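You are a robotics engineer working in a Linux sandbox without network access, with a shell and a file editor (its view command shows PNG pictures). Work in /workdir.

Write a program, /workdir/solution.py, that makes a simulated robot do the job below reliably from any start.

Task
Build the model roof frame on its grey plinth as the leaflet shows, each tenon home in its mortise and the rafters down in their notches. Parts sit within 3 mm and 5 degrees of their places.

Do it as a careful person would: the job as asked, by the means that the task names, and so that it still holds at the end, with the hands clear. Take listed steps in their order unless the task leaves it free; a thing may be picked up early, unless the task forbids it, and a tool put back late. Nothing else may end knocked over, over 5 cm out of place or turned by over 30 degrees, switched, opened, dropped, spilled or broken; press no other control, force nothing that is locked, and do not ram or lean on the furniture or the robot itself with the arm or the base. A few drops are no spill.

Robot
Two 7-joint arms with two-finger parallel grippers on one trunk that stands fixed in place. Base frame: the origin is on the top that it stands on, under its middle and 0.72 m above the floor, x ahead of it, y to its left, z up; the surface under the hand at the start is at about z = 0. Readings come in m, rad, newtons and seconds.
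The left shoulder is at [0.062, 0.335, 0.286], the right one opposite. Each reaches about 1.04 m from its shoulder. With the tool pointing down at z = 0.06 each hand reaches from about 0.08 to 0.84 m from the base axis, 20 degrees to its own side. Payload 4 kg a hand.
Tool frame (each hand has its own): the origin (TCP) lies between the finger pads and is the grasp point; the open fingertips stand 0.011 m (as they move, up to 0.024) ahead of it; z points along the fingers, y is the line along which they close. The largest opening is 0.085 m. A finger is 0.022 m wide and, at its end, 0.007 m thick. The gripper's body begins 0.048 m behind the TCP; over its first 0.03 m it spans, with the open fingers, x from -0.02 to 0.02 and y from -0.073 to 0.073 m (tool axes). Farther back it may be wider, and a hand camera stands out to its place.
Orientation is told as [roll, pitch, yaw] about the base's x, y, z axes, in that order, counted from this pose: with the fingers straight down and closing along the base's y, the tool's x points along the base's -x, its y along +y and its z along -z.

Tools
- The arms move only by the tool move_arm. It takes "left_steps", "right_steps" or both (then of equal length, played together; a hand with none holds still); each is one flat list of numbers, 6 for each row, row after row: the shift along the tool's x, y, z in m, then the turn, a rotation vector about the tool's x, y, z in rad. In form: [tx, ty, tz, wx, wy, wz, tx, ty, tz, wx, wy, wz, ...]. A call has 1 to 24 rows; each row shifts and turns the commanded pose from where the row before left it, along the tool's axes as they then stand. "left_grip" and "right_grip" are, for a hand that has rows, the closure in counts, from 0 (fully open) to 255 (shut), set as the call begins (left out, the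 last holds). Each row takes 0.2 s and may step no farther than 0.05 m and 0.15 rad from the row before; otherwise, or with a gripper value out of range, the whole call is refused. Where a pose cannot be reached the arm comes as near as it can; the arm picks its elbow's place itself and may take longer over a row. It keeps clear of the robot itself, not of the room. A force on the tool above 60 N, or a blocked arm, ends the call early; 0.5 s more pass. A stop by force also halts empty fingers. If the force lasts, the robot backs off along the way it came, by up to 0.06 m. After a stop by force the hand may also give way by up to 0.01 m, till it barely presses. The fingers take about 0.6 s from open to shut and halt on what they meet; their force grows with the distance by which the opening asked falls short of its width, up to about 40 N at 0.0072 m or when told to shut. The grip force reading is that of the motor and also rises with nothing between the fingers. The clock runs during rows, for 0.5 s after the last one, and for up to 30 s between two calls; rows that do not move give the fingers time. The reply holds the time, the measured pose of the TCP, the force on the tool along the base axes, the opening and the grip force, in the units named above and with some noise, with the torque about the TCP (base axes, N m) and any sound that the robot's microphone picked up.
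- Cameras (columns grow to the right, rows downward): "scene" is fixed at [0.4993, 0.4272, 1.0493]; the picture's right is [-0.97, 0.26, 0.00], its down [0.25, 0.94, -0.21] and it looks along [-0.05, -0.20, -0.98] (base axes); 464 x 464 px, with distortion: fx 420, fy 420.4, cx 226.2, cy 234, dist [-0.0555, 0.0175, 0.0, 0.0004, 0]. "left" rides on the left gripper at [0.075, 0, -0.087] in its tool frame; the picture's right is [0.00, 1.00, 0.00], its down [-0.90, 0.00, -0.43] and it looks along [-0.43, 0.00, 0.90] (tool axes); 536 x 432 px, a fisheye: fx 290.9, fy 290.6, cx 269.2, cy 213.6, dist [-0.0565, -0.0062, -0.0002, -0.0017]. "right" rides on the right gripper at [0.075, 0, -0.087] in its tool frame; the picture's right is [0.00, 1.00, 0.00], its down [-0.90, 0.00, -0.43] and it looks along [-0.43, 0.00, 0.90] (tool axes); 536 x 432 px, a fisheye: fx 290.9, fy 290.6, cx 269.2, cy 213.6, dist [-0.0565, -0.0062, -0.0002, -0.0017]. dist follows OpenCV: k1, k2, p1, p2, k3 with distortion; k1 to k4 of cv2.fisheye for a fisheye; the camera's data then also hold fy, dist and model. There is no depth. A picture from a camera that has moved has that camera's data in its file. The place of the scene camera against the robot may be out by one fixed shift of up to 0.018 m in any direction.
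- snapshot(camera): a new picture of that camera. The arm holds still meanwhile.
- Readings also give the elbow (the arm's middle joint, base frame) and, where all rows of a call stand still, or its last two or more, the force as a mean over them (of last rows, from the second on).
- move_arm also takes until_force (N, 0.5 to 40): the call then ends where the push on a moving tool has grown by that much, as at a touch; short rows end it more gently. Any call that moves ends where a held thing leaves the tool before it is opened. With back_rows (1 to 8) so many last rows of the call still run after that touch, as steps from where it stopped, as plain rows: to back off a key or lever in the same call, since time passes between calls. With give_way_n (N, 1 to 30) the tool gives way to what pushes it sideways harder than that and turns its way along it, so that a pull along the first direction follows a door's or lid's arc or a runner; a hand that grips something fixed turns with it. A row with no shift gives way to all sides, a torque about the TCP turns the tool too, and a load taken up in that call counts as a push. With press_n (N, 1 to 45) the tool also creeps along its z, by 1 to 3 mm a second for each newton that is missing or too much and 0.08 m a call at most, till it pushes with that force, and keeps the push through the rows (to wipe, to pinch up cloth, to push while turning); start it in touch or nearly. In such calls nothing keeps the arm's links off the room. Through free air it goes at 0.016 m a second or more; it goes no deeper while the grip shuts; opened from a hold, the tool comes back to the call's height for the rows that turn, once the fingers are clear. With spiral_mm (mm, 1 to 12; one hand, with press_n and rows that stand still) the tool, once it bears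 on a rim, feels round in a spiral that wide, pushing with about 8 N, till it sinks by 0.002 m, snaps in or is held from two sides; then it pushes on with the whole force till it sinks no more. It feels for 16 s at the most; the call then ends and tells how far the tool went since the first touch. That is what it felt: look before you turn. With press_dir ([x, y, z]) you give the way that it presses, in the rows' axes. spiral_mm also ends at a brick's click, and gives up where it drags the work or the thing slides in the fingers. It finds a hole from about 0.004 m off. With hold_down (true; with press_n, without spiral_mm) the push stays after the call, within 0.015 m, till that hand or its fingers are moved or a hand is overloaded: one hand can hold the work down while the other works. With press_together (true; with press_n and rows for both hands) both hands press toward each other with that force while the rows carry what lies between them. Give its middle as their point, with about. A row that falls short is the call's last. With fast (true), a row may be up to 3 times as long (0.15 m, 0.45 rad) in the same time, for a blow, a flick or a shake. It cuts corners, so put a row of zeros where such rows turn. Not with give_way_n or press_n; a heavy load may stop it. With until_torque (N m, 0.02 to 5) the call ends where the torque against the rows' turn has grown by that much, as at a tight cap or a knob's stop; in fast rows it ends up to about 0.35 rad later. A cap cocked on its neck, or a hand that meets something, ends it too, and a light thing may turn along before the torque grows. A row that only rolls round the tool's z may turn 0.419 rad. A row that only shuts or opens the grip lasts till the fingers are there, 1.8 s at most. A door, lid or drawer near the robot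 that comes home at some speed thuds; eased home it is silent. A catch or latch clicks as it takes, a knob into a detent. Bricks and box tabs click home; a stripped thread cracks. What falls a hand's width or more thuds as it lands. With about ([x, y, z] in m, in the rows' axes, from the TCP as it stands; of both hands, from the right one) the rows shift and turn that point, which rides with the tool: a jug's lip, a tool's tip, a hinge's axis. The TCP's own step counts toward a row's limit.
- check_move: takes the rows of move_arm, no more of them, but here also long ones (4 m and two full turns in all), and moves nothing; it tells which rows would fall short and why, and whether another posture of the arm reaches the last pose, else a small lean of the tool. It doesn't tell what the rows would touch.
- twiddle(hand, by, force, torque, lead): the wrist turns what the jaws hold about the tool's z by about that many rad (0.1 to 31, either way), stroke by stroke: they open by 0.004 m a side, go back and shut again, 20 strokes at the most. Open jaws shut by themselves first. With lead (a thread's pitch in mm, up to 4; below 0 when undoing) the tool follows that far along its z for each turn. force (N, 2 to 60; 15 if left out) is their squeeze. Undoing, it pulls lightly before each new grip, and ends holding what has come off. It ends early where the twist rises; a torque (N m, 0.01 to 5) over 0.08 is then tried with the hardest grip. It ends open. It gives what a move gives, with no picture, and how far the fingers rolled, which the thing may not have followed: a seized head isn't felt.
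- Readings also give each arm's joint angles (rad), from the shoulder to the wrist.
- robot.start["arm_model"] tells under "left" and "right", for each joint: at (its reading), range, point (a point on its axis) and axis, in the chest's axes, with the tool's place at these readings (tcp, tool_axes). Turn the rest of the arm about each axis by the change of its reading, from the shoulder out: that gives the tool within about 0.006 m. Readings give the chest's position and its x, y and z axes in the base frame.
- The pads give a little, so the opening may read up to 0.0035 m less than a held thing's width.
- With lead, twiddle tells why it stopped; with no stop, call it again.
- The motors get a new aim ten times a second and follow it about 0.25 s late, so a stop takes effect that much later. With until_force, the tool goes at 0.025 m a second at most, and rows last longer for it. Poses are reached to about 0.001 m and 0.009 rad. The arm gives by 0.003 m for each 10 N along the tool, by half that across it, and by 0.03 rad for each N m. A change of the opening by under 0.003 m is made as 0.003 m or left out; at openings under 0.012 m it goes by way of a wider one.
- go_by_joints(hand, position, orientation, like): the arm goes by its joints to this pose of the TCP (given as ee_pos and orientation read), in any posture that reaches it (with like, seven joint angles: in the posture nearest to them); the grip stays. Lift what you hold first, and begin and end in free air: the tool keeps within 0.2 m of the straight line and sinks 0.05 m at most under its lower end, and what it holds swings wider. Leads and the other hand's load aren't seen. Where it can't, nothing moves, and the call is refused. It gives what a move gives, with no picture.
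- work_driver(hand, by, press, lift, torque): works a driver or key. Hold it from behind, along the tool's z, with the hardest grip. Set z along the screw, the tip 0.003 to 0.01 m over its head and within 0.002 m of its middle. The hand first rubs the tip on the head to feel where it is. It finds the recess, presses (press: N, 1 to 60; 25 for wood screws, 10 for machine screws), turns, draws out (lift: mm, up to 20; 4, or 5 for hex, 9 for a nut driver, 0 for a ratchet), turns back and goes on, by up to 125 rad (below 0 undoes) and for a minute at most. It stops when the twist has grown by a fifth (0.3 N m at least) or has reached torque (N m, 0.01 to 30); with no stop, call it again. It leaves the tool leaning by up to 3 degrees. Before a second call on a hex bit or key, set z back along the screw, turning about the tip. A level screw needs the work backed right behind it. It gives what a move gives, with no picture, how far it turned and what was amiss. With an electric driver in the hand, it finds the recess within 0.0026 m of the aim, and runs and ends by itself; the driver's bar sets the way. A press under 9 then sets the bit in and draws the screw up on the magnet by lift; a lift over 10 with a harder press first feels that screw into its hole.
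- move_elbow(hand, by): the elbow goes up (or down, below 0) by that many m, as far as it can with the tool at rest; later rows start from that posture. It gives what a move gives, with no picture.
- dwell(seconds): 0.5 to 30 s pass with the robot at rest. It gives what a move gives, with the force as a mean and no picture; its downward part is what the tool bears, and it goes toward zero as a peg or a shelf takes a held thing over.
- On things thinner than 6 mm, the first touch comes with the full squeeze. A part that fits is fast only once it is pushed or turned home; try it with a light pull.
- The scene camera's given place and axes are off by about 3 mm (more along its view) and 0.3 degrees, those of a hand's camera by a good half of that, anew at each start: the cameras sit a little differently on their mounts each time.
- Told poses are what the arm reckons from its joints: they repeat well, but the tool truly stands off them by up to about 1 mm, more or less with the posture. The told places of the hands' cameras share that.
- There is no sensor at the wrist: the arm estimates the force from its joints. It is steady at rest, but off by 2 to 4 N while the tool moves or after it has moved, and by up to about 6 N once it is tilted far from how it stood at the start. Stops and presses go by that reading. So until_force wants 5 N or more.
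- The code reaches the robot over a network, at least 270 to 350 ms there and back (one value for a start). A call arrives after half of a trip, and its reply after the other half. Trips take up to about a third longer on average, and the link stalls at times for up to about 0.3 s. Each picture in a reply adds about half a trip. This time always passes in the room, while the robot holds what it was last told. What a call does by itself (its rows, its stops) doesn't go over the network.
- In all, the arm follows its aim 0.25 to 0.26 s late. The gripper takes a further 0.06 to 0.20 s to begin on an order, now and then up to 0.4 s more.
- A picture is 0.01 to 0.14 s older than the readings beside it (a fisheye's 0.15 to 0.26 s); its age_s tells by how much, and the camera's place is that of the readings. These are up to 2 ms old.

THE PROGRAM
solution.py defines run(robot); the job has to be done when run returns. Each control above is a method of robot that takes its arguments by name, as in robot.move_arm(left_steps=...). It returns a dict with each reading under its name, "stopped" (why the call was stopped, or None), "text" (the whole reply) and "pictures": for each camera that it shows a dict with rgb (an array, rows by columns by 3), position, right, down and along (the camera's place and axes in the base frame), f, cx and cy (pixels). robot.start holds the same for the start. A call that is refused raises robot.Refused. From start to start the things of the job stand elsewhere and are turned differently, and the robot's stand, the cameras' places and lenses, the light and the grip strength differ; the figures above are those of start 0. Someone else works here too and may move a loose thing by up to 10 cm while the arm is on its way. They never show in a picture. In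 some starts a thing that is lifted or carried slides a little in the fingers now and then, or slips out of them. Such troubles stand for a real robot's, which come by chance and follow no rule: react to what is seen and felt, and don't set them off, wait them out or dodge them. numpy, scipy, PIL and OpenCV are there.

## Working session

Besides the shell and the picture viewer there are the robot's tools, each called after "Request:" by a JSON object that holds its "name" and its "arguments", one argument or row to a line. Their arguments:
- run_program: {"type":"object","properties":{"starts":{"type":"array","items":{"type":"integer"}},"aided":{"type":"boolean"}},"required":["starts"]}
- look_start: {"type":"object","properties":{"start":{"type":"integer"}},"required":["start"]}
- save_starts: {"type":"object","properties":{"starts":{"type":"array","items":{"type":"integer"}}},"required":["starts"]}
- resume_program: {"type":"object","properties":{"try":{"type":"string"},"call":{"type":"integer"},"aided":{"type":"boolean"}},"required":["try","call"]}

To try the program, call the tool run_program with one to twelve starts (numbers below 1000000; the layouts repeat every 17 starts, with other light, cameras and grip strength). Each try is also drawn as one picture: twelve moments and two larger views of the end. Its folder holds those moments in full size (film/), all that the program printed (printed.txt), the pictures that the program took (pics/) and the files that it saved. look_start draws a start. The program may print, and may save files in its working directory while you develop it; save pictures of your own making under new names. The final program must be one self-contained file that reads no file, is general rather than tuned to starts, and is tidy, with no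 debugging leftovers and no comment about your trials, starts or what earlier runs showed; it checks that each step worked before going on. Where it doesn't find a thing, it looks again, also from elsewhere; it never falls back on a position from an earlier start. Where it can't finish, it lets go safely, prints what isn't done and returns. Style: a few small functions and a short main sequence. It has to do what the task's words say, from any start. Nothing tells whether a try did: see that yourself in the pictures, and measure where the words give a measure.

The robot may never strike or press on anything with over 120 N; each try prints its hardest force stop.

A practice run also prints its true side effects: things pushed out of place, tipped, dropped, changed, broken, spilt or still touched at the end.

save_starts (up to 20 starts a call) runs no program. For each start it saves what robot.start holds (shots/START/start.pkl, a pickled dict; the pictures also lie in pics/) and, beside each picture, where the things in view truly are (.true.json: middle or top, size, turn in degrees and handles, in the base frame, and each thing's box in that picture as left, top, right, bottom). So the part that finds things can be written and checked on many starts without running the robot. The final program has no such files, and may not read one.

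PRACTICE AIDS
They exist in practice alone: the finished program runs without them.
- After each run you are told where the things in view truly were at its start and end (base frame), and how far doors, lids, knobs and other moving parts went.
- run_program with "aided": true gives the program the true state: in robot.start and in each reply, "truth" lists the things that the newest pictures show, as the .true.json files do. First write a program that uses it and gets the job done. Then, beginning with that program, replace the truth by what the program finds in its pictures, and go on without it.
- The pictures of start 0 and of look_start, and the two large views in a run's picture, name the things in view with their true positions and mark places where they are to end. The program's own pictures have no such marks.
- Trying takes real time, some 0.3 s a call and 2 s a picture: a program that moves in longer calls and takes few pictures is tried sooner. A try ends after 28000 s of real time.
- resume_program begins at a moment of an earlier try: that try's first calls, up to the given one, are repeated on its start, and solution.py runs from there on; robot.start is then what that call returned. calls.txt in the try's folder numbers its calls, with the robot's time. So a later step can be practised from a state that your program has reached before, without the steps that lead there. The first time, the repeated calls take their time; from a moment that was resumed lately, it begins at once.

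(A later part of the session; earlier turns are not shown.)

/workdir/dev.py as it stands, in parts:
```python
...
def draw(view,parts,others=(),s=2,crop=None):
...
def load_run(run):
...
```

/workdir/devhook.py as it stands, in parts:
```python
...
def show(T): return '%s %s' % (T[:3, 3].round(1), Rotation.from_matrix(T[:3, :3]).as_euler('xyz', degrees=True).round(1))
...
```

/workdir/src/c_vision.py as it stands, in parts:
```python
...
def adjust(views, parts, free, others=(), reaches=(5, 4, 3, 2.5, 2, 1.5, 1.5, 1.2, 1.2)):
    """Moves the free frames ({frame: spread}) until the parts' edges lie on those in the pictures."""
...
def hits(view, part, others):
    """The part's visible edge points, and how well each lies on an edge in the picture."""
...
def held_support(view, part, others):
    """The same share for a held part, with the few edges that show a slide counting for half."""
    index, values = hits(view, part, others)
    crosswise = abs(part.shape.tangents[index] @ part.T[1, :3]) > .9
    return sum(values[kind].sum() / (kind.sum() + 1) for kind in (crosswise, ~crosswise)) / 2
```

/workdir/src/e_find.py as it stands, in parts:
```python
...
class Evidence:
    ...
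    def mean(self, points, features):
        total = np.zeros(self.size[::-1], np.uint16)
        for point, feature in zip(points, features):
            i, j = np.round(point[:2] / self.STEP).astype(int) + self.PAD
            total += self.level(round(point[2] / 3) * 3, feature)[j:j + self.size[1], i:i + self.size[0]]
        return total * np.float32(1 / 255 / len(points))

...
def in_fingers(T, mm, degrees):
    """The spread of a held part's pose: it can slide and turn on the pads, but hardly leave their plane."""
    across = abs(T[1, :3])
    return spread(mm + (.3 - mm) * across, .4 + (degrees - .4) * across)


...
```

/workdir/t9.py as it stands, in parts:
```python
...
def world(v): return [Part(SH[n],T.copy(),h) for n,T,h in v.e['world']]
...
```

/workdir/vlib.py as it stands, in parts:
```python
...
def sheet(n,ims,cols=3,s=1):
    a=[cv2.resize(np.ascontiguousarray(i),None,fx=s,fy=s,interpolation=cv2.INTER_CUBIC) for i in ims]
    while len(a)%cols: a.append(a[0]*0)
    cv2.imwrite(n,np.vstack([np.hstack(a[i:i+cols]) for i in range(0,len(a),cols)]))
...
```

```bash
cd /workdir; cut -c1-230 runs/016_start35/debug.txt | sed -n '/STEP 4/,$p' | head -150
```

```text
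STEP 4 tie beam call 92 clock 174.2 real 370
  pick [473.8 341.6  16.9] [  1.2   0.3 179.1] cost -0.1 [-0.  0. 19.] [ 0. -0.  0.] 18 12
  hover 0.99 108 [-0.59 -0.63  0.53 -0.46 -0.35 -0.06]
  gripped 18.0 [ 0.44 -0.17 -0.59  0.05 -0.08  0.07] [0.1 1.4 0.1]
    feel 99 [0.87 0.85 0.81 0.87] [ 1.09 -0.13 -0.7  -0.06  0.08 -0.01]
  destination 0.0 [648.5 202.2 109.3] [-0.2 -0.  89.2] hold [-0.6 -0.1 19.1] [0.1 0.2 0. ]
  mouths [ 0.44 -0.64  0.   -0.42]
    105 [ 0.11  0.73 14.01  0.97  0.51 14.42] F [ 0.4  1.  -0.9] err [ 0.14 -0.21  0.13] view [-0.24 -0.37 -0.31] 0.87
    107 [ 1.07  0.42 -5.05  0.82 -0.02  1.89] F [ 0.4  0.7 -1.2] err [-0.43 -0.57  0.33] view [ 0.04 -0.34 -0.2 ] 0.89
    109 [ 0.5   0.33 -5.55  0.38  0.1  -4.64] F [ 1.2  0.  -0.3] err [ 0.2  -0.16 -0.2 ] view [-0.34 -0.67 -0.01] 0.87
    111 [ -0.31   0.16 -30.46  -0.43  -0.07 -30.44] F [0.9 1.1 4. ] err [ 0.08  0.02 -1.63] view [-0.58 -0.39 -0.12] 0.89
  seated tie beam 1.00 [-0.64 -0.09  0.11 -0.09  0.11  0.2 ]
STEP 5 tie beam call 114 clock 209.8 real 457
  pick [933.2 204.   10.2] [89.9  0.4 87.7] cost 63.8 [ 68.2  28.2 -12. ] [-125.3   30.   -54.7] 45 12
  hover 0.73 110 [ 0.04 -1.92 -1.53  0.64  0.44  0.29]
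  gripped 16.0 [-1.74  0.77  0.9  -0.11 -0.23  0.15] [1.1 0.8 0.8]
    feel 121 [0.25 0.11 0.07 0.03] [ 0.02 -0.04  4.5  -0.01 -4.12  0.  ]
Trouble: the tie beam is not in the fingers as it should be
STEP 5 tie beam call 121 clock 224.0 real 477
  seated short post 0.34 [ 0.33 -0.27  0.59  0.83  0.17 -0.69]
  seated notched beam 0.35 [ 0.54  0.12 -0.06  2.18  0.04 -0.02]
  seated notched beam 0.41 [ 0.48  0.3  -0.32 -2.7  -0.11 -0.04]
  seated tie beam 0.88 [-1.2  -0.27  0.85  0.27 -0.34  0.21]
  seated long post 0.77 [-0.1  -0.6  -2.13  0.16  0.12  0.96]
  seated long post 0.71 [ 0.27 -0.92  0.07  0.27  0.14  0.84]
survey 140 5 r0.83(380,178,65,t0) r0.83(334,178,65,t0) r0.81(288,179,65,t0) r0.80(242,180,65,t0) n0.91(769,226,18,t1) n0.87(817,225,18,t3) n0.85(864,224,18,t1) s0.76(264,357,46,t0) s0.75(312,356,46,t1)
STEP 5 tie beam call 140 clock 257.3 real 543
    feel 141 [0.37 0.25 0.23 0.17] [ -0.32   0.2  -14.72   0.05  -4.4   -0.02]
  destination 8.8 [723.1 261.1  20.9] [40.   0.  89.3] hold [79.3 37.8 -0.2] [-90.    0.  -36.7]
  !! 144 286.4 ['stopped in row 8 (left hand): the held thing left the tool; the commanded pose is now the measured one'] [-40.  54. -26.  98. -76.  36. -41.] 0.0 [0.6957, 0.3401, 0.133]
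Trouble: stopped in row 8 (left hand): the held thing left the tool; the commanded pose is now the measured one
STEP 5 tie beam call 144 clock 286.4 real 584
  seated short post 0.27 [-0.21 -0.18 -0.5  -0.41 -0.44  0.28]
  seated notched beam 0.31 [-0.63  0.15 -0.06  1.55 -0.48 -0.25]
  seated notched beam 0.23 [-0.17  0.75  0.08  1.66  0.57 -0.25]
  seated tie beam 0.27 [-0.56  0.19  0.29  2.37  0.98  0.12]
  seated tie beam 0.89 [-0.65  0.09 -0.47  0.44  0.11  0.3 ]
  seated long post 0.85 [-0.14 -0.47  0.74  0.37  0.14  0.39]
  seated long post 0.76 [ 0.07 -1.04 -0.28  0.22  0.04 -0.16]
survey 163 5 r0.83(380,177,66,t0) r0.81(335,178,67,t0) r0.77(289,179,66,t0) r0.77(243,180,67,t0) n0.85(865,223,17,t0) n0.78(820,224,17,t0) n0.77(762,221,17,t0) s0.72(263,357,46,t0) t0.90(727,260,36,t4) s0.71(312,356,47,t0)
STEP 5 tie beam call 163 clock 317.0 real 662
  pick [727.4 260.5  36.9] [  -0.8   -4.3 -161.9] cost -0.1 [-0.  0. 19.] [ 0. -0.  0.] 18 12
  hover 0.95 96 [-0.11  0.37  1.37  0.14 -0.19 -0.1 ]
  gripped 18.0 [ 0.27 -0.03 -1.08 -0.06  0.22 -0.1 ] [1.9 0.3 0.2]
    feel 170 [0.87 0.5  0.46 0.8 ] [ 0.8  -0.3  -2.29 -0.08  0.13  0.09]
  destination 0.0 [478.4 204.9 109.1] [-0.1  0.1 89.1] hold [-0.5 -0.3 20.2] [ 0.1 -0.1 -0.1]
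  mouths [-0.29 -0.3  -0.29 -0.54]
    176 [-0.43  0.29 14.04 -0.13  0.53 14.19] F [ 0.5  0.8 -1.3] err [-0.    0.27  0.33] view [ 0.01  0.23 -0.53] 0.48
    178 [-0.13 -0.35 -4.59 -0.05 -0.35  2.71] F [ 0.9  1.4 -1.4] err [ 0.3   0.06 -0.17] view [-0.05  0.22 -0.32] 0.52
    180 [-0.58  0.56 -6.3  -0.45  0.78 -4.41] F [ 1.7 -0.5 -0.5] err [ 0.11  0.27 -0.08] view [-0.7   0.3  -0.06] 0.54
    182 [  0.22  -0.35 -31.05   0.43  -0.11 -30.75] F [0.1 0.1 5.8] err [ 0.09 -0.31 -2.53] view [-0.48  0.32  0.17] 0.53
  seated tie beam 0.97 [-0.88 -0.21  0.22 -0.04 -0.02 -0.08]
STEP 6 notched beam call 185 clock 383.5 real 778
  pick [762.3 221.2  17.4] [ 0.3 -0.1 93.2] cost -0.1 [-0.  0. 19.] [ 0. -0.  0.] 18 12
  hover 0.89 207 [-0.1   0.44 -0.04 -0.73 -0.3   0.23]
  gripped 18.0 [-0.14  0.05  0.29 -0.09  0.13 -0.2 ] [ 0.6  0.7 -1. ]
  destination 0.0 [562.6 148.6 125.4] [  0.1   0.1 179.1] hold [-0.1 -0.2 18.9] [ 0.1 -0.3 -0.1]
  mouths [ 0.02 -0.75  0.34 -0.43]
    198 [ 0.31  1.4  13.92 -0.    1.48 14.06] F [ 0.   0.1 -1.5] err [ 0.1  -0.32  0.19] view [ 0.14 -0.34 -0.32] 0.61
    200 [ 0.04 -0.32 -3.59 -0.4  -0.43  2.97] F [ 1.   0.4 -1.3] err [-0.14  0.23 -0.36] view [ 0.51 -0.26 -0.44] 0.59
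    202 [ 0.19  0.71 -6.77 -0.14  0.4  -4.53] F [ 1.   1.2 -1.4] err [ 0.22 -0.27  0.12] view [ 0.13 -0.35 -0.26] 0.61
    204 [  0.21  -0.12 -14.56  -0.11  -0.3  -15.48] F [2.5 0.1 1.6] err [ 0.06  0.08 -1.2 ] view [ 0.22 -0.17 -0.42] 0.56
  seated notched beam 0.46 [-0.51  0.96 -1.87 -0.81 -0.99 -0.32]
STEP 7 notched beam call 207 clock 420.3 real 849
  pick [820.  224.3  17.7] [ 0.1 -0.  87.4] cost 11.0 [-0.   3.2 20.2] [-9.  0.  0.] 20 12
  hover 0.37 72 [  0.52   1.09  -1.33 178.59   0.28  -0.69]
Trouble: the notched beam is not where it was seen
STEP 7 notched beam call 209 clock 427.2 real 858
  seated short post 0.19 [ 0.11 -0.09 -0.34 -0.49 -0.11 -0.5 ]
  seated short post 0.19 [-0.16  0.27  0.75  0.17 -0.37 -0.36]
  seated notched beam 0.24 [-0.01  0.81  0.26  3.02  0.11  0.07]
  seated notched beam 0.29 [-0.47  0.44  0.52  0.14  0.31  0.12]
  seated tie beam 0.28 [-0.62  0.4   0.13 -0.97 -0.08 -0.05]
  seated tie beam 0.25 [-0.65 -0.02  0.13  0.36  0.47  0.06]
  seated long post 0.24 [ 0.96 -0.87  0.53  0.28 -0.28 -0.25]
  seated long post 0.30 [ 0.36 -0.27 -0.05  0.37 -1.08 -0.98]
  seated long post 0.19 [ 0.25 -0.8   0.16 -0.11 -1.19 -0.81]
  seated long post 0.19 [ 0.06  0.15 -0.4   0.44 -0.14  0.38]
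survey 227 0 r0.81(380,177,66,t0) r0.77(242,180,66,t1) r0.71(334,178,66,t0) r0.70(288,179,66,t0) n0.82(734,227,18,t0) n0.80(864,224,18,t1) s0.78(264,356,46,t0) s0.70(312,356,47,t0) l0.79(650,238,40,t90) n0.76(572,148,111,t10) t0.8
  seated long post 0.38 [ 0.48 -0.59  1.11 -0.09 -0.57  0.63]
  seated long post 0.49 [ 0.6  -0.47  1.47 -0.61 -0.09  0.36]
  seated long post 0.33 [ 0.82  0.22 -0.41  1.54  1.33 -0.26]
  seated long post 0.24 [-0.34 -0.37  0.53  0.26  0.35  0.22]
survey 244 1 r0.81(380,177,66,t0) r0.77(242,180,66,t1) r0.71(334,178,66,t0) r0.70(288,179,66,t0) n0.82(734,227,18,t0) n0.80(864,224,18,t1) s0.78(264,356,46,t0) s0.70(312,356,47,t0) l0.79(650,238,40,t90) n0.76(572,148,111,t10) t0.8
STEP 0 long post call 244 clock 517.5 real 1067
  pick [651.  238.5  40.7] [-90.1   0.3 151.7] cost 20.0 [ -0.  -22.6  20.7] [ -0. -70.  90.] 18 12
  hover 0.93 76 [-0.91  0.13  1.29 -0.03 -0.03  0.05]
  gripped 18.0 [-0.02  0.35 -0.5  -0.13  0.05  0.02] [-0.3  0.8 -0.9]
    feel 251 [0.81 0.79 0.75 0.7 ] [ 0.89 -0.15 -0.45 -0.01 -3.37 -0.12]
  destination 37.8 [624.2 346.3  18. ] [-90.   -0.   89.3] hold [  0.2 -22.8  19.8] [ -0.4 -73.4  90.4]
  down [-0.16 -3.29  0.24 -0.27 -0.11  0.2 ] [ 1.6 -1.3  0.2]
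  lies [624.2 346.3  18. ] [-90.   -0.   89.3]
STEP 0 long post call 256 clock 564.4 real 1124
  pick [624.2 346.3  18. ] [-90.   -0.   89.3] cost 14.0 [ -0.  -16.9  18.7] [ -0. -70.  90.] 18 12
  hover 0.95 76 [-0.08  0.19  0.41 -0.01 -0.33  0.12]
  gripped 18.0 [-0.99  1.54  1.22  0.02 -0.28  0.07] [2.4 2.1 1.8]
    feel 263 [0.95 0.89 0.85 0.87] [ 0.7  -0.08 -0.07 -0.03 -2.48  0.23]
  destination 39.8 [624.2 346.3  18. ] [-90.   -0.   89.3] hold [  0.1 -18.7  17.5] [  0.7 -72.2  89.2]
  down [-0.06 -1.5  -0.52 -0.64  0.02 -0.09] [-0.6  0.6  5. ]
  lies [624.2 346.3  18. ] [-90.   -0.   89.3]
STEP 0 long post call 268 clock 583.6 real 1160
  pick [624.2 346.3  18. ] [-90.   -0.   89.3] cost 14.0 [ -0.  -16.9  18.7] [ -0. -70.  90.] 18 12
  hover 0.92 76 [-0.22  0.4  -0.67  0.08 -0.01  0.09]
  gripped 18.0 [-0.84  0.8   1.14  0.06 -0.19 -0.11] [-0.1  0.2  4.1]
    feel 275 [0.89 0.83 0.79 0.89] [ 1.38 -0.08  0.06 -0.03 -2.46  0.03]
  destination 39.4 [624.2 346.3  18. ] [-90.   -0.   89.3] hold [  0.1 -18.7  16.9] [  0.1 -72.3  89.9]
  down [-0.41 -1.34 -0.71 -0.59  0.04 -0.03] [1.1 0.2 3.6]
  lies [624.2 346.3  18. ] [-90.   -0.   89.3]
STEP 0 long post call 280 clock 602.5 real 1194
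  pick [624.2 346.3  18. ] [-90.   -0.   89.3] cost 14.0 [ -0.  -16.9  18.7] [ -0. -70.  90.] 18 12
  hover 0.92 76 [-0.15  0.36 -0.89 -0.03  0.15  0.07]
  gripped 18.0 [-1.07 -0.21  1.16 -0.09  0.14  0.05] [-1.   0.9  4.6]
  destination 0.0 [649.2 257.5  76.4] [  0.4   0.2 179.1] hold [  0.1 -18.1  18.1] [  0.5 -70.1  89.5]
    289 [ 1.37  0.5  14.87] F [ 1.8  1.3 -1.4] err [-0.04  0.44  0.21] view [-0.44  0.11 -1.12] 0.49
    feel 291 [0.85 0.82 0.8  0.85] [ 0.86 -0.04 -0.34 -0.02 -2.33  0.02]
    291 [-0.07  2.29 -5.48] F [ 1.4  1.1 -2.1] err [ 0.34 -0.24  0.07] view [-0.09  0.16 -0.79] 0.42
    293 [ 0.12  1.99 -9.54] F [0.2 2.1 0.6] err [-2.    0.5  -2.39] view [-0.08 -0.08 -0.98] 0.48
  seated long post 0.88 [-0.91 -1.62 -0.11  0.49 -0.19 -0.11]
STEP 1 long post call 296 clock 628.3 real 1248
  pick [583.7 196.2  40.3] [ 90.4   0.1 100.5] cost 0.0 [ 0.  27.5 -0. ] [ 90.   0. 180.] 16 12
  hover 1.00 59 [-0.39 -0.31  0.11 -0.34 -0.01 -0.  ]
  gripped 16.0 [-0.18  0.07  0.39  0.1  -0.07 -0.03] [ 1.4  0.3 -1.5]
    feel 303 [0.91 0.77 0.73 0.7 ] [-1.03 -0.27  1.18 -0.06  1.34 -0.04]
  destination 90.0 [544.  333.3  18. ] [90.   0.  -0.7] hold [-0.8 26.7 -0.3] [  90.1   -0.  -178.6]
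  !! 304 648.8 ['stopped in row 19 (left hand): the held thing left the tool; the commanded pose is now the measured one'] [-12.  42. -18.  98.  18.  41. -14.] 0.0 [0.5431, 0.3336, 0.0594]
Trouble: stopped in row 19 (left hand): the held thing left the tool; the commanded pose is now the measured one
STEP 1 long post call 304 clock 648.8 real 1288
aborted
```

View /workdir/runs/016_start35/film.png

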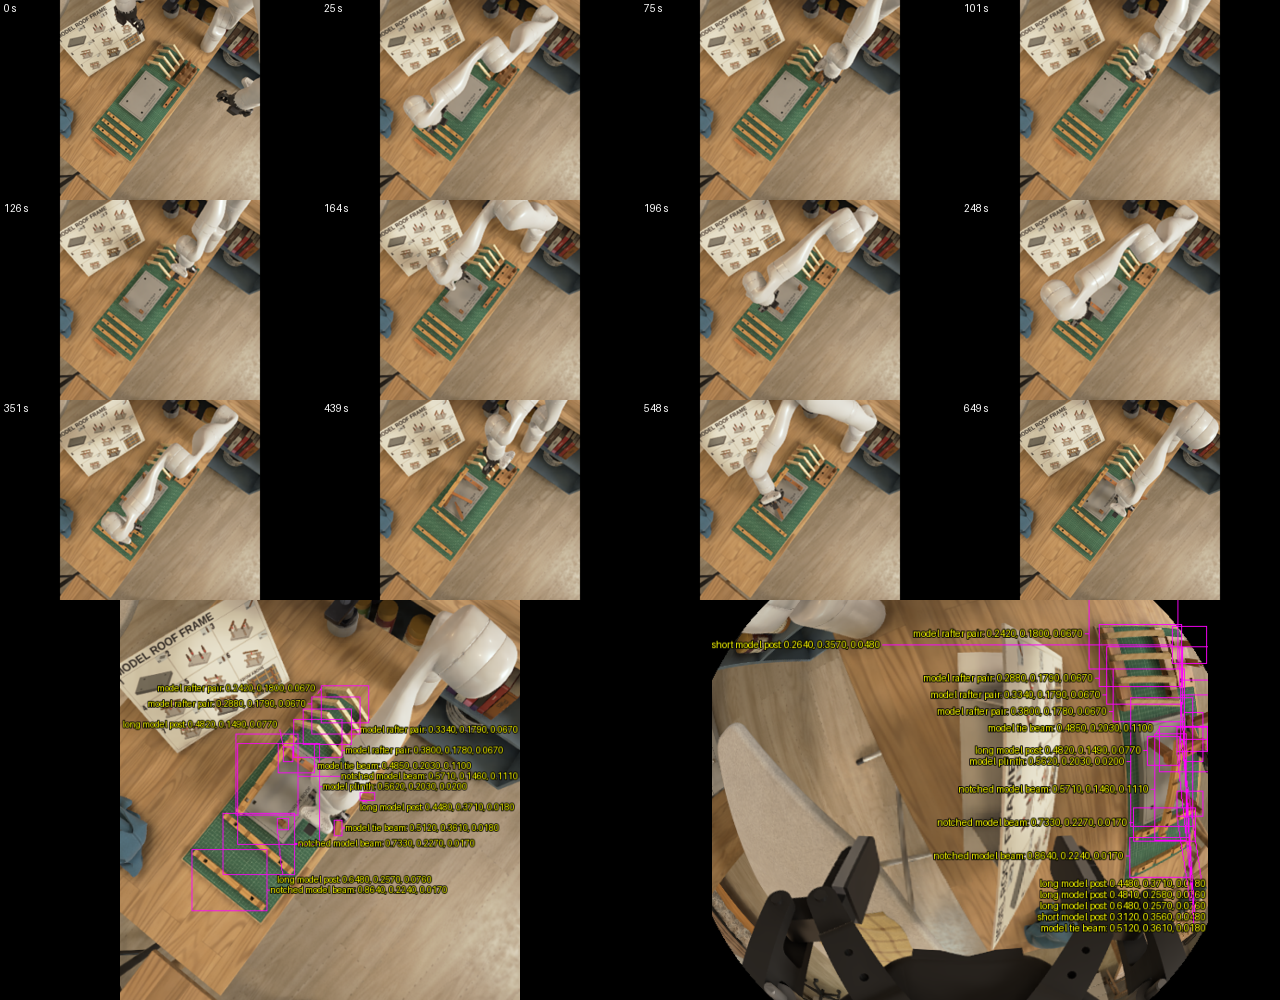

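```bash
cd /workdir; cat tr.py; python tr.py 016_start35 | cut -c1-200 | tail -50; sed -n '138,212p' runs/016_start35/calls.txt | cut -c1-140
```

```text
import pickle,sys,numpy as np
# prints changes of truth over a run
d=pickle.load(open(f'runs/{sys.argv[1]}/log.pkl','rb')); seen=[]
for e in d['log']:
    t=e['truth']
    if not t: continue
    things=t['things'] if isinstance(t,dict) and 'things' in t else t
    if isinstance(things,dict): things=[x for v in things.values() for x in (v['things'] if isinstance(v,dict) else v)]
    for x in things:
        c=np.array(x['centre'])*1000
        if len(sys.argv)>2 and sys.argv[2] not in x['name']: continue
        if not any(n==x['name'] and np.linalg.norm(c-p)<2.5 for n,p in seen):
            seen.append((x['name'],c))
            if e['n']>15: print(e['n'],e['read']['clock'],x['name'],c.round(),x['yaw'],x['tilt'],'tool',np.array(e['read']['left_ee_pos'])*1000)
83 159.8 long model post [263. 309.  91.] 180.0 0 tool [270.5 308.7 121.5]
85 164.3 long model post [477. 150.  99.] 179.0 0 tool [484.6 149.5 129.3]
87 167.1 long model post [477. 149.  81.] 179.0 0 tool [483.9 149.4 110.8]
89 169.5 long model post [476. 150.  76.] 179.0 0 tool [483.8 149.8 105.9]
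99 184.4 model tie beam [473. 342.  43.] -91.0 0 tool [474.4 342.5  61.6]
101 190.2 model tie beam [683. 246. 163.] 179.0 1 tool [683.7 245.6 182.3]
103 192.9 model tie beam [613. 247. 164.] 179.0 1 tool [613.9 246.7 182.9]
105 195.8 model tie beam [648. 202. 154.] 179.0 1 tool [649.  201.6 172.7]
107 199.1 model tie beam [648. 201. 138.] 179.0 3 tool [649.4 199.9 156.9]
109 202.2 model tie beam [648. 202. 135.] 180.0 1 tool [648.7 201.  153.6]
111 205.4 model tie beam [647. 202. 109.] 179.0 0 tool [648.2 200.9 128.2]
121 224.0 model tie beam [976. 207.  31.] 38.0 89 tool [922.2 272.5  60.9]
126 233.8 model tie beam [426. 408. 213.] -94.0 91 tool [422.4 368.8 293.8]
128 236.1 model tie beam [340. 294. 213.] -94.0 91 tool [335.7 254.2 293.2]
130 239.2 model tie beam [554. 301. 213.] -93.0 91 tool [549.8 261.9 293.4]
132 241.8 model tie beam [711. 283. 213.] -94.0 91 tool [707.2 243.9 292.6]
134 247.6 model tie beam [706. 193. 213.] 97.0 91 tool [705.3 232.2 293.3]
136 251.0 model tie beam [522. 213. 213.] 97.0 91 tool [521.6 252.7 293.6]
138 254.7 model tie beam [410. 289. 213.] 177.0 91 tool [372.1 294.2 293.6]
140 257.3 model tie beam [411. 229. 213.] -139.0 91 tool [380.6 203.5 293.4]
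149 293.1 model tie beam [726. 261.  36.] 108.0 5 tool [447.3 317.6 195.7]
149 293.1 notched model beam [761. 221.  17.] -87.0 0 tool [447.3 317.6 195.7]
149 293.1 notched model beam [819. 224.  17.] -92.0 0 tool [447.3 317.6 195.7]
170 357.8 model tie beam [726. 260.  62.] 108.0 4 tool [728.5 260.3  82.1]
172 363.8 long model post [629. 148.  40.] 99.0 90 tool [513.6 248.6 184.5]
172 363.8 long model post [649. 239.  40.] 152.0 90 tool [513.6 248.6 184.5]
172 363.8 model tie beam [513. 249. 164.] -1.0 1 tool [513.6 248.6 184.5]
172 363.8 model tie beam [582. 196.  40.] 65.0 90 tool [513.6 248.6 184.5]
174 366.4 model tie beam [443. 250. 163.] -1.0 1 tool [444.4 249.5 183. ]
176 369.2 model tie beam [477. 205. 154.] -1.0 1 tool [478.4 204.3 173.4]
178 372.6 model tie beam [477. 204. 138.] -1.0 3 tool [478.6 201.7 158.4]
180 375.7 model tie beam [477. 205. 134.] -1.0 1 tool [478.2 203.4 154.3]
182 378.9 model tie beam [478. 204. 109.] -1.0 0 tool [479.1 203.1 129.2]
192 395.0 notched model beam [761. 221.  42.] -86.0 0 tool [762.1 221.   62. ]
194 400.8 notched model beam [517. 185. 163.] -1.0 1 tool [518.1 185.2 182.4]
196 403.6 notched model beam [516. 115. 165.] -1.0 1 tool [517.1 114.1 183.5]
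198 406.5 notched model beam [561. 150. 154.] -1.0 1 tool [562.6 149.1 172.7]
200 409.8 notched model beam [561. 148. 139.] -1.0 2 tool [560.9 147.3 158.2]
202 413.0 notched model beam [561. 149. 134.] -1.0 1 tool [562.2 148.2 153.1]
204 415.8 notched model beam [561. 148. 125.] -1.0 0 tool [562.6 147.5 143.6]
207 420.3 long model post [482. 149.  76.] 179.0 6 tool [562.5 148.  196.9]
207 420.3 model tie beam [485. 204. 110.] 0.0 6 tool [562.5 148.  196.9]
207 420.3 notched model beam [571. 148. 110.] -1.0 11 tool [562.5 148.  196.9]
209 427.2 notched model beam [733. 227.  17.] -93.0 0 tool [808.9 224.9  87.5]
251 554.5 long model post [650. 239.  65.] 152.0 90 tool [641.1 218.9  88.4]
253 559.0 long model post [624. 347.  32.] 89.0 86 tool [604.8 346.7  55.7]
258 568.9 long model post [623. 346.  18.] 89.0 90 tool [588.9 346.4  82.3]
263 575.2 long model post [623. 346.  40.] 90.0 90 tool [604.7 345.7  58.5]
303 642.5 long model post [629. 148.  63.] 99.0 87 tool [583.4 195.9  93.1]
303 642.5 model tie beam [582. 196.  65.] -171.0 89 tool [583.4 195.9  93.1]
138 255.0 s snapshot
139 257.3 s move_arm
140 257.7 s snapshot
141 270.1 s snapshot
142 278.4 s move_arm
143 284.1 s move_arm
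144 286.4 s move_arm
145 287.5 s move_arm
146 288.5 s move_arm
147 290.1 s move_arm
148 293.1 s move_arm
149 293.5 s snapshot
150 295.5 s move_arm
151 295.8 s snapshot
152 298.0 s move_arm
153 298.3 s snapshot
154 300.7 s move_arm
155 301.0 s snapshot
156 306.5 s move_arm
157 306.8 s snapshot
158 309.9 s move_arm
159 310.4 s snapshot
160 313.6 s move_arm
161 314.0 s snapshot
162 317.0 s move_arm
163 317.4 s snapshot
164 351.2 s move_arm
165 351.6 s snapshot
166 353.1 s move_arm
167 354.8 s move_arm
168 356.4 s move_arm
169 357.8 s move_arm
170 358.2 s snapshot
171 363.8 s move_arm
172 364.1 s snapshot
173 366.4 s move_arm
174 366.8 s snapshot
175 369.2 s move_arm
176 369.6 s snapshot
177 372.6 s move_arm
178 372.9 s snapshot
179 375.7 s move_arm
180 376.0 s snapshot
181 378.9 s move_arm
182 379.2 s snapshot
183 381.8 s move_arm
184 383.5 s move_arm
185 383.9 s snapshot
186 388.5 s move_arm
187 388.8 s snapshot
188 390.2 s move_arm
189 392.0 s move_arm
190 393.5 s move_arm
191 395.0 s move_arm
192 395.3 s snapshot
193 400.8 s move_arm
194 401.1 s snapshot
195 403.6 s move_arm
196 403.9 s snapshot
197 406.5 s move_arm
198 406.9 s snapshot
199 409.8 s move_arm
200 410.2 s snapshot
201 413.0 s move_arm
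202 413.4 s snapshot
203 415.8 s move_arm
204 416.1 s snapshot
205 418.7 s move_arm
206 420.3 s move_arm
207 420.7 s snapshot
208 427.2 s move_arm
209 427.6 s snapshot
210 429.0 s move_arm
211 430.7 s move_arm
212 436.4 s move_arm
```

```bash
cd /workdir; cut -c1-230 runs/016_start20/debug.txt | sed -n '/STEP 10/,$p' | grep -v seated | head -50; echo ------; cut -c1-200 runs/016_start31/debug.txt | grep -B12 -A14 Trouble
```

```text
STEP 10 notched beam call 221 clock 377.9 real 816
  pick [898.1 241.4  12.4] [  2.9  -1.7 115.2] cost 20.2 [17.   2.9 18. ] [ 12.6 -44.3 171.1] 20 12
  hover 0.78 208 [ 0.07  1.3   0.95  1.21 -0.19  0.12]
  gripped 18.0 [-0.28  0.5  -0.47 -0.26  0.09  0.25] [-1.2  2.1 -1.9]
    feel 229 [0.58 0.58 0.54 0.49] [ 0.4  -0.31  0.27 -0.2  -0.3   0.01]
Trouble: the notched beam cannot be brought anywhere as it is held
STEP 10 notched beam call 229 clock 396.1 real 838
survey 248 10 r0.83(278,160,65,t0) r0.83(232,160,66,t0) r0.78(324,160,66,t0) r0.78(186,161,66,t0)
STEP 10 notched beam call 248 clock 430.4 real 908
    feel 249 [0.56 0.56 0.27 0.48] [-0.03  0.02 -0.01 -0.14 -0.12 -0.18]
Trouble: the notched beam cannot be brought anywhere as it is held
STEP 10 notched beam call 249 clock 430.4 real 918
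survey 268 10 r0.82(233,160,68,t0) r0.82(278,159,67,t0) r0.82(324,159,67,t0) r0.77(187,160,68,t0)
STEP 10 notched beam call 268 clock 466.8 real 983
    feel 269 [0.66 0.66 0.25 0.61] [ 0.09 -0.11 -0.1  -0.05  0.13  0.06]
Trouble: the notched beam cannot be brought anywhere as it is held
STEP 10 notched beam call 269 clock 466.8 real 990
survey 288 10 r0.85(277,159,66,t1) r0.84(323,158,66,t0) r0.83(232,159,67,t0) r0.75(185,159,66,t0)
STEP 10 notched beam call 288 clock 501.2 real 1054
    feel 289 [0.59 0.59 0.15 0.5 ] [ 0.14 -0.13 -0.1  -0.07  0.16  0.12]
Trouble: the notched beam cannot be brought anywhere as it is held
STEP 10 notched beam call 289 clock 501.2 real 1066
aborted
------
  seated rafter pair 0.95 [-0.1   1.02 -0.58  0.01 -0.23 -0.1 ]
STEP 12 rafter pair call 261 clock 447.8 real 1003
  pick [263.4 151.8  67.4] [ 0.1 -0.2 89.4] cost 0.0 [-0.  0. 63.] [ 0. -0.  0.] 12 12
  hover 0.99 95 [ 0.11 -0.2   0.01 -0.02  0.26  0.12]
  gripped 12.0 [-0.09 -0.1  -0.04  0.03 -0.02 -0.12] [-1.  0.  2.]
  destination 1.7 [532.  177.3 150.5] [ 0.1 -0.2 89.6] hold [ 0.3 -0.3 63.2] [0.3 0.1 0. ]
  mouths [0.66 0.13 0.84 0.23 0.06 0.45]
    275 [-0.58 -0.12 13.4  -0.96 -0.21 13.5  -0.18 -0.48 13.45] F [-0.1  1.6 -0.4] err [-0.22  0.31  0.09] view [ 0.42 -0.41  0.4 ] 0.85
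    277 [ 0.09 -0.48 -3.95 -0.28 -0.58 -4.4   0.02 -0.59 -4.18] F [-1.2  0.7 -0.3] err [ 0.35  0.14 -0.23] view [ 0.26 -0.62  0.44] 0.83
    feel 279 [0.85 0.84 0.79 0.63] [ 5.94  0.28 -5.18  0.33 -6.21 -0.01]
    279 [  0.13  -4.05  -4.76  -0.17  -4.86 -17.25   0.3    1.18 -11.34] F [-1.  -1.   2.8] err [ 0.03 -0.11 -1.51] view [ 0.3  -0.69  0.54] 0.83
  seated rafter pair 0.73 [-1.07 -0.56 -4.95 -0.32  4.5  -0.19]
Trouble: the rafter pair is not seated
STEP 12 rafter pair call 282 clock 482.4 real 1080
  seated rafter pair 0.34 [ 0.31  0.11 -0.41 -0.02 -0.26 -0.2 ]
  seated rafter pair 0.26 [ 0.16 -0.61 -0.83  0.8  -0.1  -0.17]
  seated rafter pair 0.90 [-0.13  0.01  0.75 -0.08  0.09  0.14]
  seated rafter pair 0.91 [-0.68  0.51  0.6   0.08 -0.01 -0.08]
survey 300 13 r0.82(217,152,67,t0) r0.76(170,152,66,t0)
STEP 13 rafter pair call 300 clock 512.9 real 1120
  pick [217.1 152.   67.1] [ 0.2  0.  89.5] cost 0.0 [-0.  0. 63.] [ 0. -0.  0.] 12 12
  hover 0.99 95 [-0.09 -0.82  0.3  -0.23 -0.04 -0.03]
  gripped 12.0 [ 0.42 -0.14  0.23  0.04  0.25 -0.1 ] [-3.3  0.6  0.5]
  destination 1.9 [451.7 178.1 150.8] [ 0.1 -0.1 89.5] hold [ 0.3 -0.3 63.2] [ 0.3 -0.4  0. ]
  mouths [ 0.33  0.24  0.33  0.08 -0.09  0.33]
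    feel 313 [0.9  0.79 0.75 0.71] [ 5.75  0.08 -5.04  0.22 -6.06  0.12]
    313 [-0.69 -3.01 14.12 -1.58 -3.4   3.21 -0.59  1.78  8.41] F [-1.3 -2.2 -0.8] err [-0.18  0.17 -0.06] view [-0.02  0.29  0.32] 0.86
```

```bash
cd /workdir; cut -c1-200 runs/016_start31/debug.txt | sed -n '/feel 313/,$p' | head -24; cat t9.py; cat dev.py | head -50; grep -c feel runs/016_*/debug.txt; grep -h feel runs/016_start{28,31,20}/debug.txt | cut -c1-120 | head -60
```

```text
    feel 313 [0.9  0.79 0.75 0.71] [ 5.75  0.08 -5.04  0.22 -6.06  0.12]
    313 [-0.69 -3.01 14.12 -1.58 -3.4   3.21 -0.59  1.78  8.41] F [-1.3 -2.2 -0.8] err [-0.18  0.17 -0.06] view [-0.02  0.29  0.32] 0.86
    feel 315 [0.88 0.87 0.78 0.78] [-5.37 -0.03  6.21 -0.15  5.69 -0.16]
    315 [-0.03  2.   -2.58  0.04  1.64  8.1  -0.08 -3.4   2.51] F [-1.  -1.5  2.7] err [ 0.04  0.32 -0.82] view [ 0.43 -0.09  0.2 ] 0.61
    feel 317 [0.82 0.81 0.6  0.71] [ 4.24  0.1  -3.66  0.19 -5.95  0.04]
    317 [ -0.53  -3.98  -3.09  -0.93  -4.4  -14.28  -0.43   0.93  -8.95] F [-0.1 -0.4  0.1] err [-0.18  0.09  0.32] view [ 0.29 -0.07  0.41] 0.81
    319 [-0.21 -1.16 -4.96 -0.04 -1.03 -7.18 -0.14 -0.22 -6.09] F [-1.3  0.2  0. ] err [ 0.18 -0.08 -1.08] view [-0.24  0.19  0.28] 0.70
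  seated rafter pair 0.96 [ 0.66 -0.04 -0.45 -0.24  0.76 -0.01]
STEP 14 rafter pair call 322 clock 552.7 real 1226
  pick [170.8 152.5  67. ] [ 0.1 -0.2 89.3] cost 0.0 [-0.  0. 63.] [ 0. -0.  0.] 12 12
  hover 0.96 95 [ 0.28 -1.22  0.27 -0.25  0.2   0.22]
  gripped 12.0 [ 0.17  0.69 -0.14 -0.   -0.02  0.19] [-2.4  0.6  1.3]
    feel 329 [0.81 0.8  0.76 0.81] [-0.47 -0.22  0.73 -0.01 -0.06 -0.39]
  destination 4.3 [379.7 178.7 150.9] [ 0.1 -0.1 89.5] hold [ 0.6 -0.2 62.1] [ 0.  -0.   0.4]
  mouths [-0.13  0.72 -0.29  0.04 -0.35 -0.24]
    feel 335 [0.8  0.72 0.58 0.8 ] [-0.51  0.07  0.55  0.02  0.34 -0.06]
    335 [ 0.12 -0.16 14.23  0.25  0.51 14.98  0.51  0.44 14.6 ] F [ 0.3 -0.9 -1.9] err [-0.19 -0.16 -0.04] view [-0.17  0.02  0.01] 0.85
    337 [-0.34  0.04 -5.12 -0.12  0.72 -4.84 -0.06  0.88 -4.98] F [ 0.2 -1.7  1.9] err [-0.23 -0.09 -0.07] view [-0.14  0.07  0.39] 0.79
    feel 339 [0.92 0.9  0.71 0.82] [ 4.76 -0.04 -4.19 -0.03 -5.95  0.03]
    339 [ -0.28  -4.55  -3.37  -0.24  -4.45 -14.63  -0.24   1.45  -9.28] F [-0.3 -0.5  7.1] err [-0.38  0.05 -2.72] view [-0.09  0.2  -0.  ] 0.81
    341 [-0.34  0.62 -6.67  0.07  1.3  -7.01 -0.17  1.74 -6.84] F [-2.1  1.4  1.3] err [-0.43  0.26 -0.44] view [-0.81  0.03 -0.12] 0.79
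  seated rafter pair 0.94 [ 1.32  0.47 -1.18 -0.03  0.08  0.11]
  seated rafter pair 0.89 [-0.57  0.55  0.75  0.1  -0.07  0.22]
  seated rafter pair 0.89 [ 0.19  0.34  0.75 -0.02  0.12  0.14]
from dev import *
import time
STATE={}
def setup(run):
    d,arm,V=load_run(run); job=Job(Fake(d['start']))
    for v in V[1:]: v.mount=job.arm.mount
    m=find_mat(V[0]); job.mat,job.mat_size=m[0],np.array(m[1:])
    return d,job,V
SH={s.name:s for s in (PLINTH,LONG,SHORT,TIE,PURLIN,RAFTER)}
def world(v): return [Part(SH[n],T.copy(),h) for n,T,h in v.e['world']]
src=open('src/c_vision.py').read()
if __name__=='__main__':
  for run,ns in (('008_start0',(37,58,79,104,117,119,121)),('008_start2',(29,31,33,35))):
    for g in (1,1.5,2.2,3):
        d,job,V=setup(run)
        V=[v for v in V if v.e['n']<125]
        for v in V: v.rgb=(255*(v.rgb/255)**g*(1.4**(g-1))).astype(np.float32)
        job.locate_plinth(V[1:7]); P=job.plinth; out=[]
        for v in V[7:]:
            if v.e['n'] not in ns: continue
            W=world(v); old=W[0]
            for p in W[1:]:
                if not p.held: p.T=P.T@inv(old.T)@p.T
            W[0]=P
            B=[p for p in W if p.shape is LONG and (p.held or p.T[0,3]>380)]
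            adjust([v],[P]+B,{v:spread(.6,.06),**{p:spread(3,2) for p in B}},W)
            out+=['%.1f'%((inv(P.T)@v.pose_of(p))[2,3]-45.5) for p in B]+['|']
        print(run,g,P.T[:3,3],deg(gap(inv(job.arm.told)@camera_pose(d['start']['pictures']['left']),job.arm.mount.T)),*out)
  d,job,V=setup('008_start0')
  for v in V[1:150:6]: print(v.e['n'],np.degrees(v.e['read']['left_joint angles']).round(),v.e['read']['left_elbow'],v.told[:3,3])
import glob,pickle,sys
for f in sorted(glob.glob('/workdir/src/*.py')): exec(compile(open(f).read(),f,'exec'))
from vlib import load,sheet,rect,grid
np.set_printoptions(precision=2,suppress=True,linewidth=170)
def told_tool(r,s='left'):
    T=shift(*np.array(r[s+'_ee_pos'])*1000); T[:3,:3]=Rotation.from_euler('xyz',r[s+'_orientation']).as_matrix()@np.diag([-1.,1,-1]); return T
def draw(view,parts,others=(),s=2,crop=None):
    im=cv2.resize(view.rgb[...,::-1].astype(np.uint8),None,fx=s,fy=s,interpolation=cv2.INTER_CUBIC)
    for p in parts:
        idx=visible(view,p,[*parts,*others])
        if not len(idx): continue
        pts,sl,off,w=edge_terms(view,p,idx,1.5); uv=view.project(pts)
        for (u,v),o,ww in zip(uv,off,w):
            cv2.circle(im,(int(((u+.5)*s-.5)*16),int(((v+.5)*s-.5)*16)),16,(255,255,0) if ww>.2 else (255,0,255),-1,cv2.LINE_AA,4)
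    if crop is not None: im=im[crop[1]*s:crop[3]*s,crop[0]*s:crop[2]*s]
    return im
def show(T): 
    return '%s %s'%(T[:3,3],Rotation.from_matrix(T[:3,:3]).as_euler('xyz',degrees=True))
def deg(g): return np.r_[g[:3],np.degrees(g[3:])]
class Fake:
    def __init__(s,start): s.start=start
def load_run(run):
    d=pickle.load(open(f'/workdir/runs/{run}/log.pkl','rb')); arm=Arm(Fake(d['start']),'left'); views=[]
    for e in d['log']:
        if e['cam']=='scene': v=View(e['pic'],np.eye(4),Frame(camera_pose(e['pic'])))
        else:
            arm.read(e['read']); v=View(e['pic'],arm.told,arm.mount,arm.opening)
        v.e=e; views.append(v)
    return d,arm,views
runs/016_start20/debug.txt:8
runs/016_start28/debug.txt:11
runs/016_start31/debug.txt:15
runs/016_start35/debug.txt:13
    feel 45 [0.88 0.88 0.84 0.85] [-0.3  -0.42 -0.14 -0.68  0.15  0.12]
    feel 61 [0.88 0.86 0.82 0.88] [ 2.   -0.16 -0.87 -0.2  -1.13  0.02]
    feel 81 [0.9  0.87 0.83 0.9 ] [-0.33 -0.14  1.14  0.11 -0.34 -0.09]
    feel 252 [0.86 0.57 0.53 0.86] [-0.21 -0.24  1.48 -0.1   0.25 -0.15]
    feel 266 [0.94 0.74 0.7  0.94] [ 2.11 -0.16 -0.4   0.02 -0.65  0.06]
    feel 288 [0.84 0.82 0.78 0.84] [ 0.89 -0.21  0.13  0.4  -0.45 -0.07]
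    feel 312 [0.88 0.7  0.75 0.74] [ 6.68  0.2  -4.39  0.05 -6.5  -0.34]
    feel 331 [0.89 0.72 0.68 0.89] [ 1.46  0.03 -0.13  0.28 -0.35 -0.13]
    feel 334 [0.73 0.72 0.71 0.69] [ 0.17 -0.    0.75 -0.   -0.27 -0.03]
    feel 336 [0.79 0.73 0.64 0.79] [ 0.69 -0.16 -0.64 -0.1  -0.18  0.06]
    feel 338 [0.74 0.69 0.51 0.65] [-0.72 -0.06  0.59 -0.27  0.52 -0.25]
    feel 27 [0.67 0.62 0.58 0.67] [ 0.03 -0.35  1.14 -0.21 -1.11  0.01]
    feel 64 [0.86 0.79 0.78 0.73] [ 1.31 -0.1  -1.51 -0.17 -2.5   0.02]
    feel 76 [0.93 0.93 0.89 0.85] [ 0.28 -0.47  0.16 -0.58 -0.38  0.28]
    feel 158 [0.96 0.91 0.87 0.96] [-0.41 -0.15  1.26  0.09  0.26 -0.35]
    feel 186 [0.72 0.67 0.62 0.72] [ 0.61  0.05 -0.8   0.15  0.37  0.13]
    feel 198 [0.72 0.69 0.63 0.66] [-1.23  0.03  0.73 -0.09  1.62 -0.01]
    feel 202 [0.85 0.79 0.65 0.85] [ 1.47 -0.02 -0.29  0.04 -3.33 -0.02]
    feel 225 [0.98 0.93 0.89 0.98] [-0.02 -0.1   1.24  0.11  0.11 -0.12]
    feel 279 [0.85 0.84 0.79 0.63] [ 5.94  0.28 -5.18  0.33 -6.21 -0.01]
    feel 313 [0.9  0.79 0.75 0.71] [ 5.75  0.08 -5.04  0.22 -6.06  0.12]
    feel 315 [0.88 0.87 0.78 0.78] [-5.37 -0.03  6.21 -0.15  5.69 -0.16]
    feel 317 [0.82 0.81 0.6  0.71] [ 4.24  0.1  -3.66  0.19 -5.95  0.04]
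    feel 329 [0.81 0.8  0.76 0.81] [-0.47 -0.22  0.73 -0.01 -0.06 -0.39]
    feel 335 [0.8  0.72 0.58 0.8 ] [-0.51  0.07  0.55  0.02  0.34 -0.06]
    feel 339 [0.92 0.9  0.71 0.82] [ 4.76 -0.04 -4.19 -0.03 -5.95  0.03]
    feel 27 [0.81 0.67 0.63 0.81] [-0.92 -0.34 -0.12  0.07 -0.44 -0.15]
    feel 60 [0.94 0.94 0.9  0.88] [ 0.62 -0.48  0.35 -0.46 -0.3   0.13]
    feel 80 [0.91 0.79 0.71 0.91] [ 0.59  0.01  0.29  0.02 -0.75 -0.07]
    feel 172 [0.89 0.69 0.65 0.88] [-1.31 -0.36 -0.21 -0.08  0.11 -0.23]
    feel 229 [0.58 0.58 0.54 0.49] [ 0.4  -0.31  0.27 -0.2  -0.3   0.01]
    feel 249 [0.56 0.56 0.27 0.48] [-0.03  0.02 -0.01 -0.14 -0.12 -0.18]
    feel 269 [0.66 0.66 0.25 0.61] [ 0.09 -0.11 -0.1  -0.05  0.13  0.06]
    feel 289 [0.59 0.59 0.15 0.5 ] [ 0.14 -0.13 -0.1  -0.07  0.16  0.12]
```

```bash
cd /workdir; cat > t30.py <<'EOF'
from t9 import *
d,arm,V=load_run('016_start31')
ims=[]
for n in (313,):
    i=[k for k,v in enumerate(V) if v.e['n']==n][0]; v=V[i]; arm.mount.T=v.e['mount']
    W=world(v); h=W[-1]; W2=world(V[i+1]); h2=W2[-1]
    adjust([v],[h],{h:in_fingers(h.T,.3,.4)},W)
    for p,w in ((h,W),(h2,W[:-1]+[h2])):
        idx,val=hits(v,p,w); cw=abs(p.shape.tangents[idx]@p.T[1,:3])>.9
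        print(show(p.T),held_support(v,p,w),cw.sum(),val[cw].sum(),(~cw).sum(),val[~cw].sum())
        for e in np.unique(p.shape.edge[idx]): m=p.shape.edge[idx]==e; print('  e',int(e),p.shape.points[idx][m].mean(0),cw[m][0],m.sum(),val[m].sum().round(1))
        ims.append(draw(v,[p],w,4,(200,60,340,400)))
    ims.append(draw(v,[],W,4,(200,60,340,400)))
sheet('v/a.png',ims,3,.75)
EOF
python t30.py
```

```text
[ 0.74  0.02 63.14] [ 179.65   -0.31 -179.89] 0.7066250071806066 9 6.2322655 67 53.721596
  e 24 [ 66.96  -5.85 -10.88] False 11 0.0
  e 25 [57.39  5.85 -1.33] False 16 14.7
  e 26 [ 88.    0.  -31.9] True 3 0.2
  e 27 [-49.74  -5.85   6.32] False 20 20.0
  e 28 [-49.74   5.85   6.32] False 20 19.0
  e 29 [ 0.  0. 56.] True 3 3.0
  e 32 [-88.    0.  -31.9] True 3 3.0
[ 2.08  0.13 68.33] [ 179.85   -6.22 -179.98] 0.8957845433255269 6 6.0 60 57.0
  e 24 [40.17 -5.85 15.87] False 5 5.0
  e 25 [55.48  5.85  0.58] False 17 17.0
  e 26 [ 88.    0.  -31.9] True 3 3.0
  e 27 [-51.65  -5.85   4.41] False 19 18.0
  e 28 [-51.65   5.85   4.41] False 19 17.0
  e 29 [ 0.  0. 56.] True 3 3.0
```

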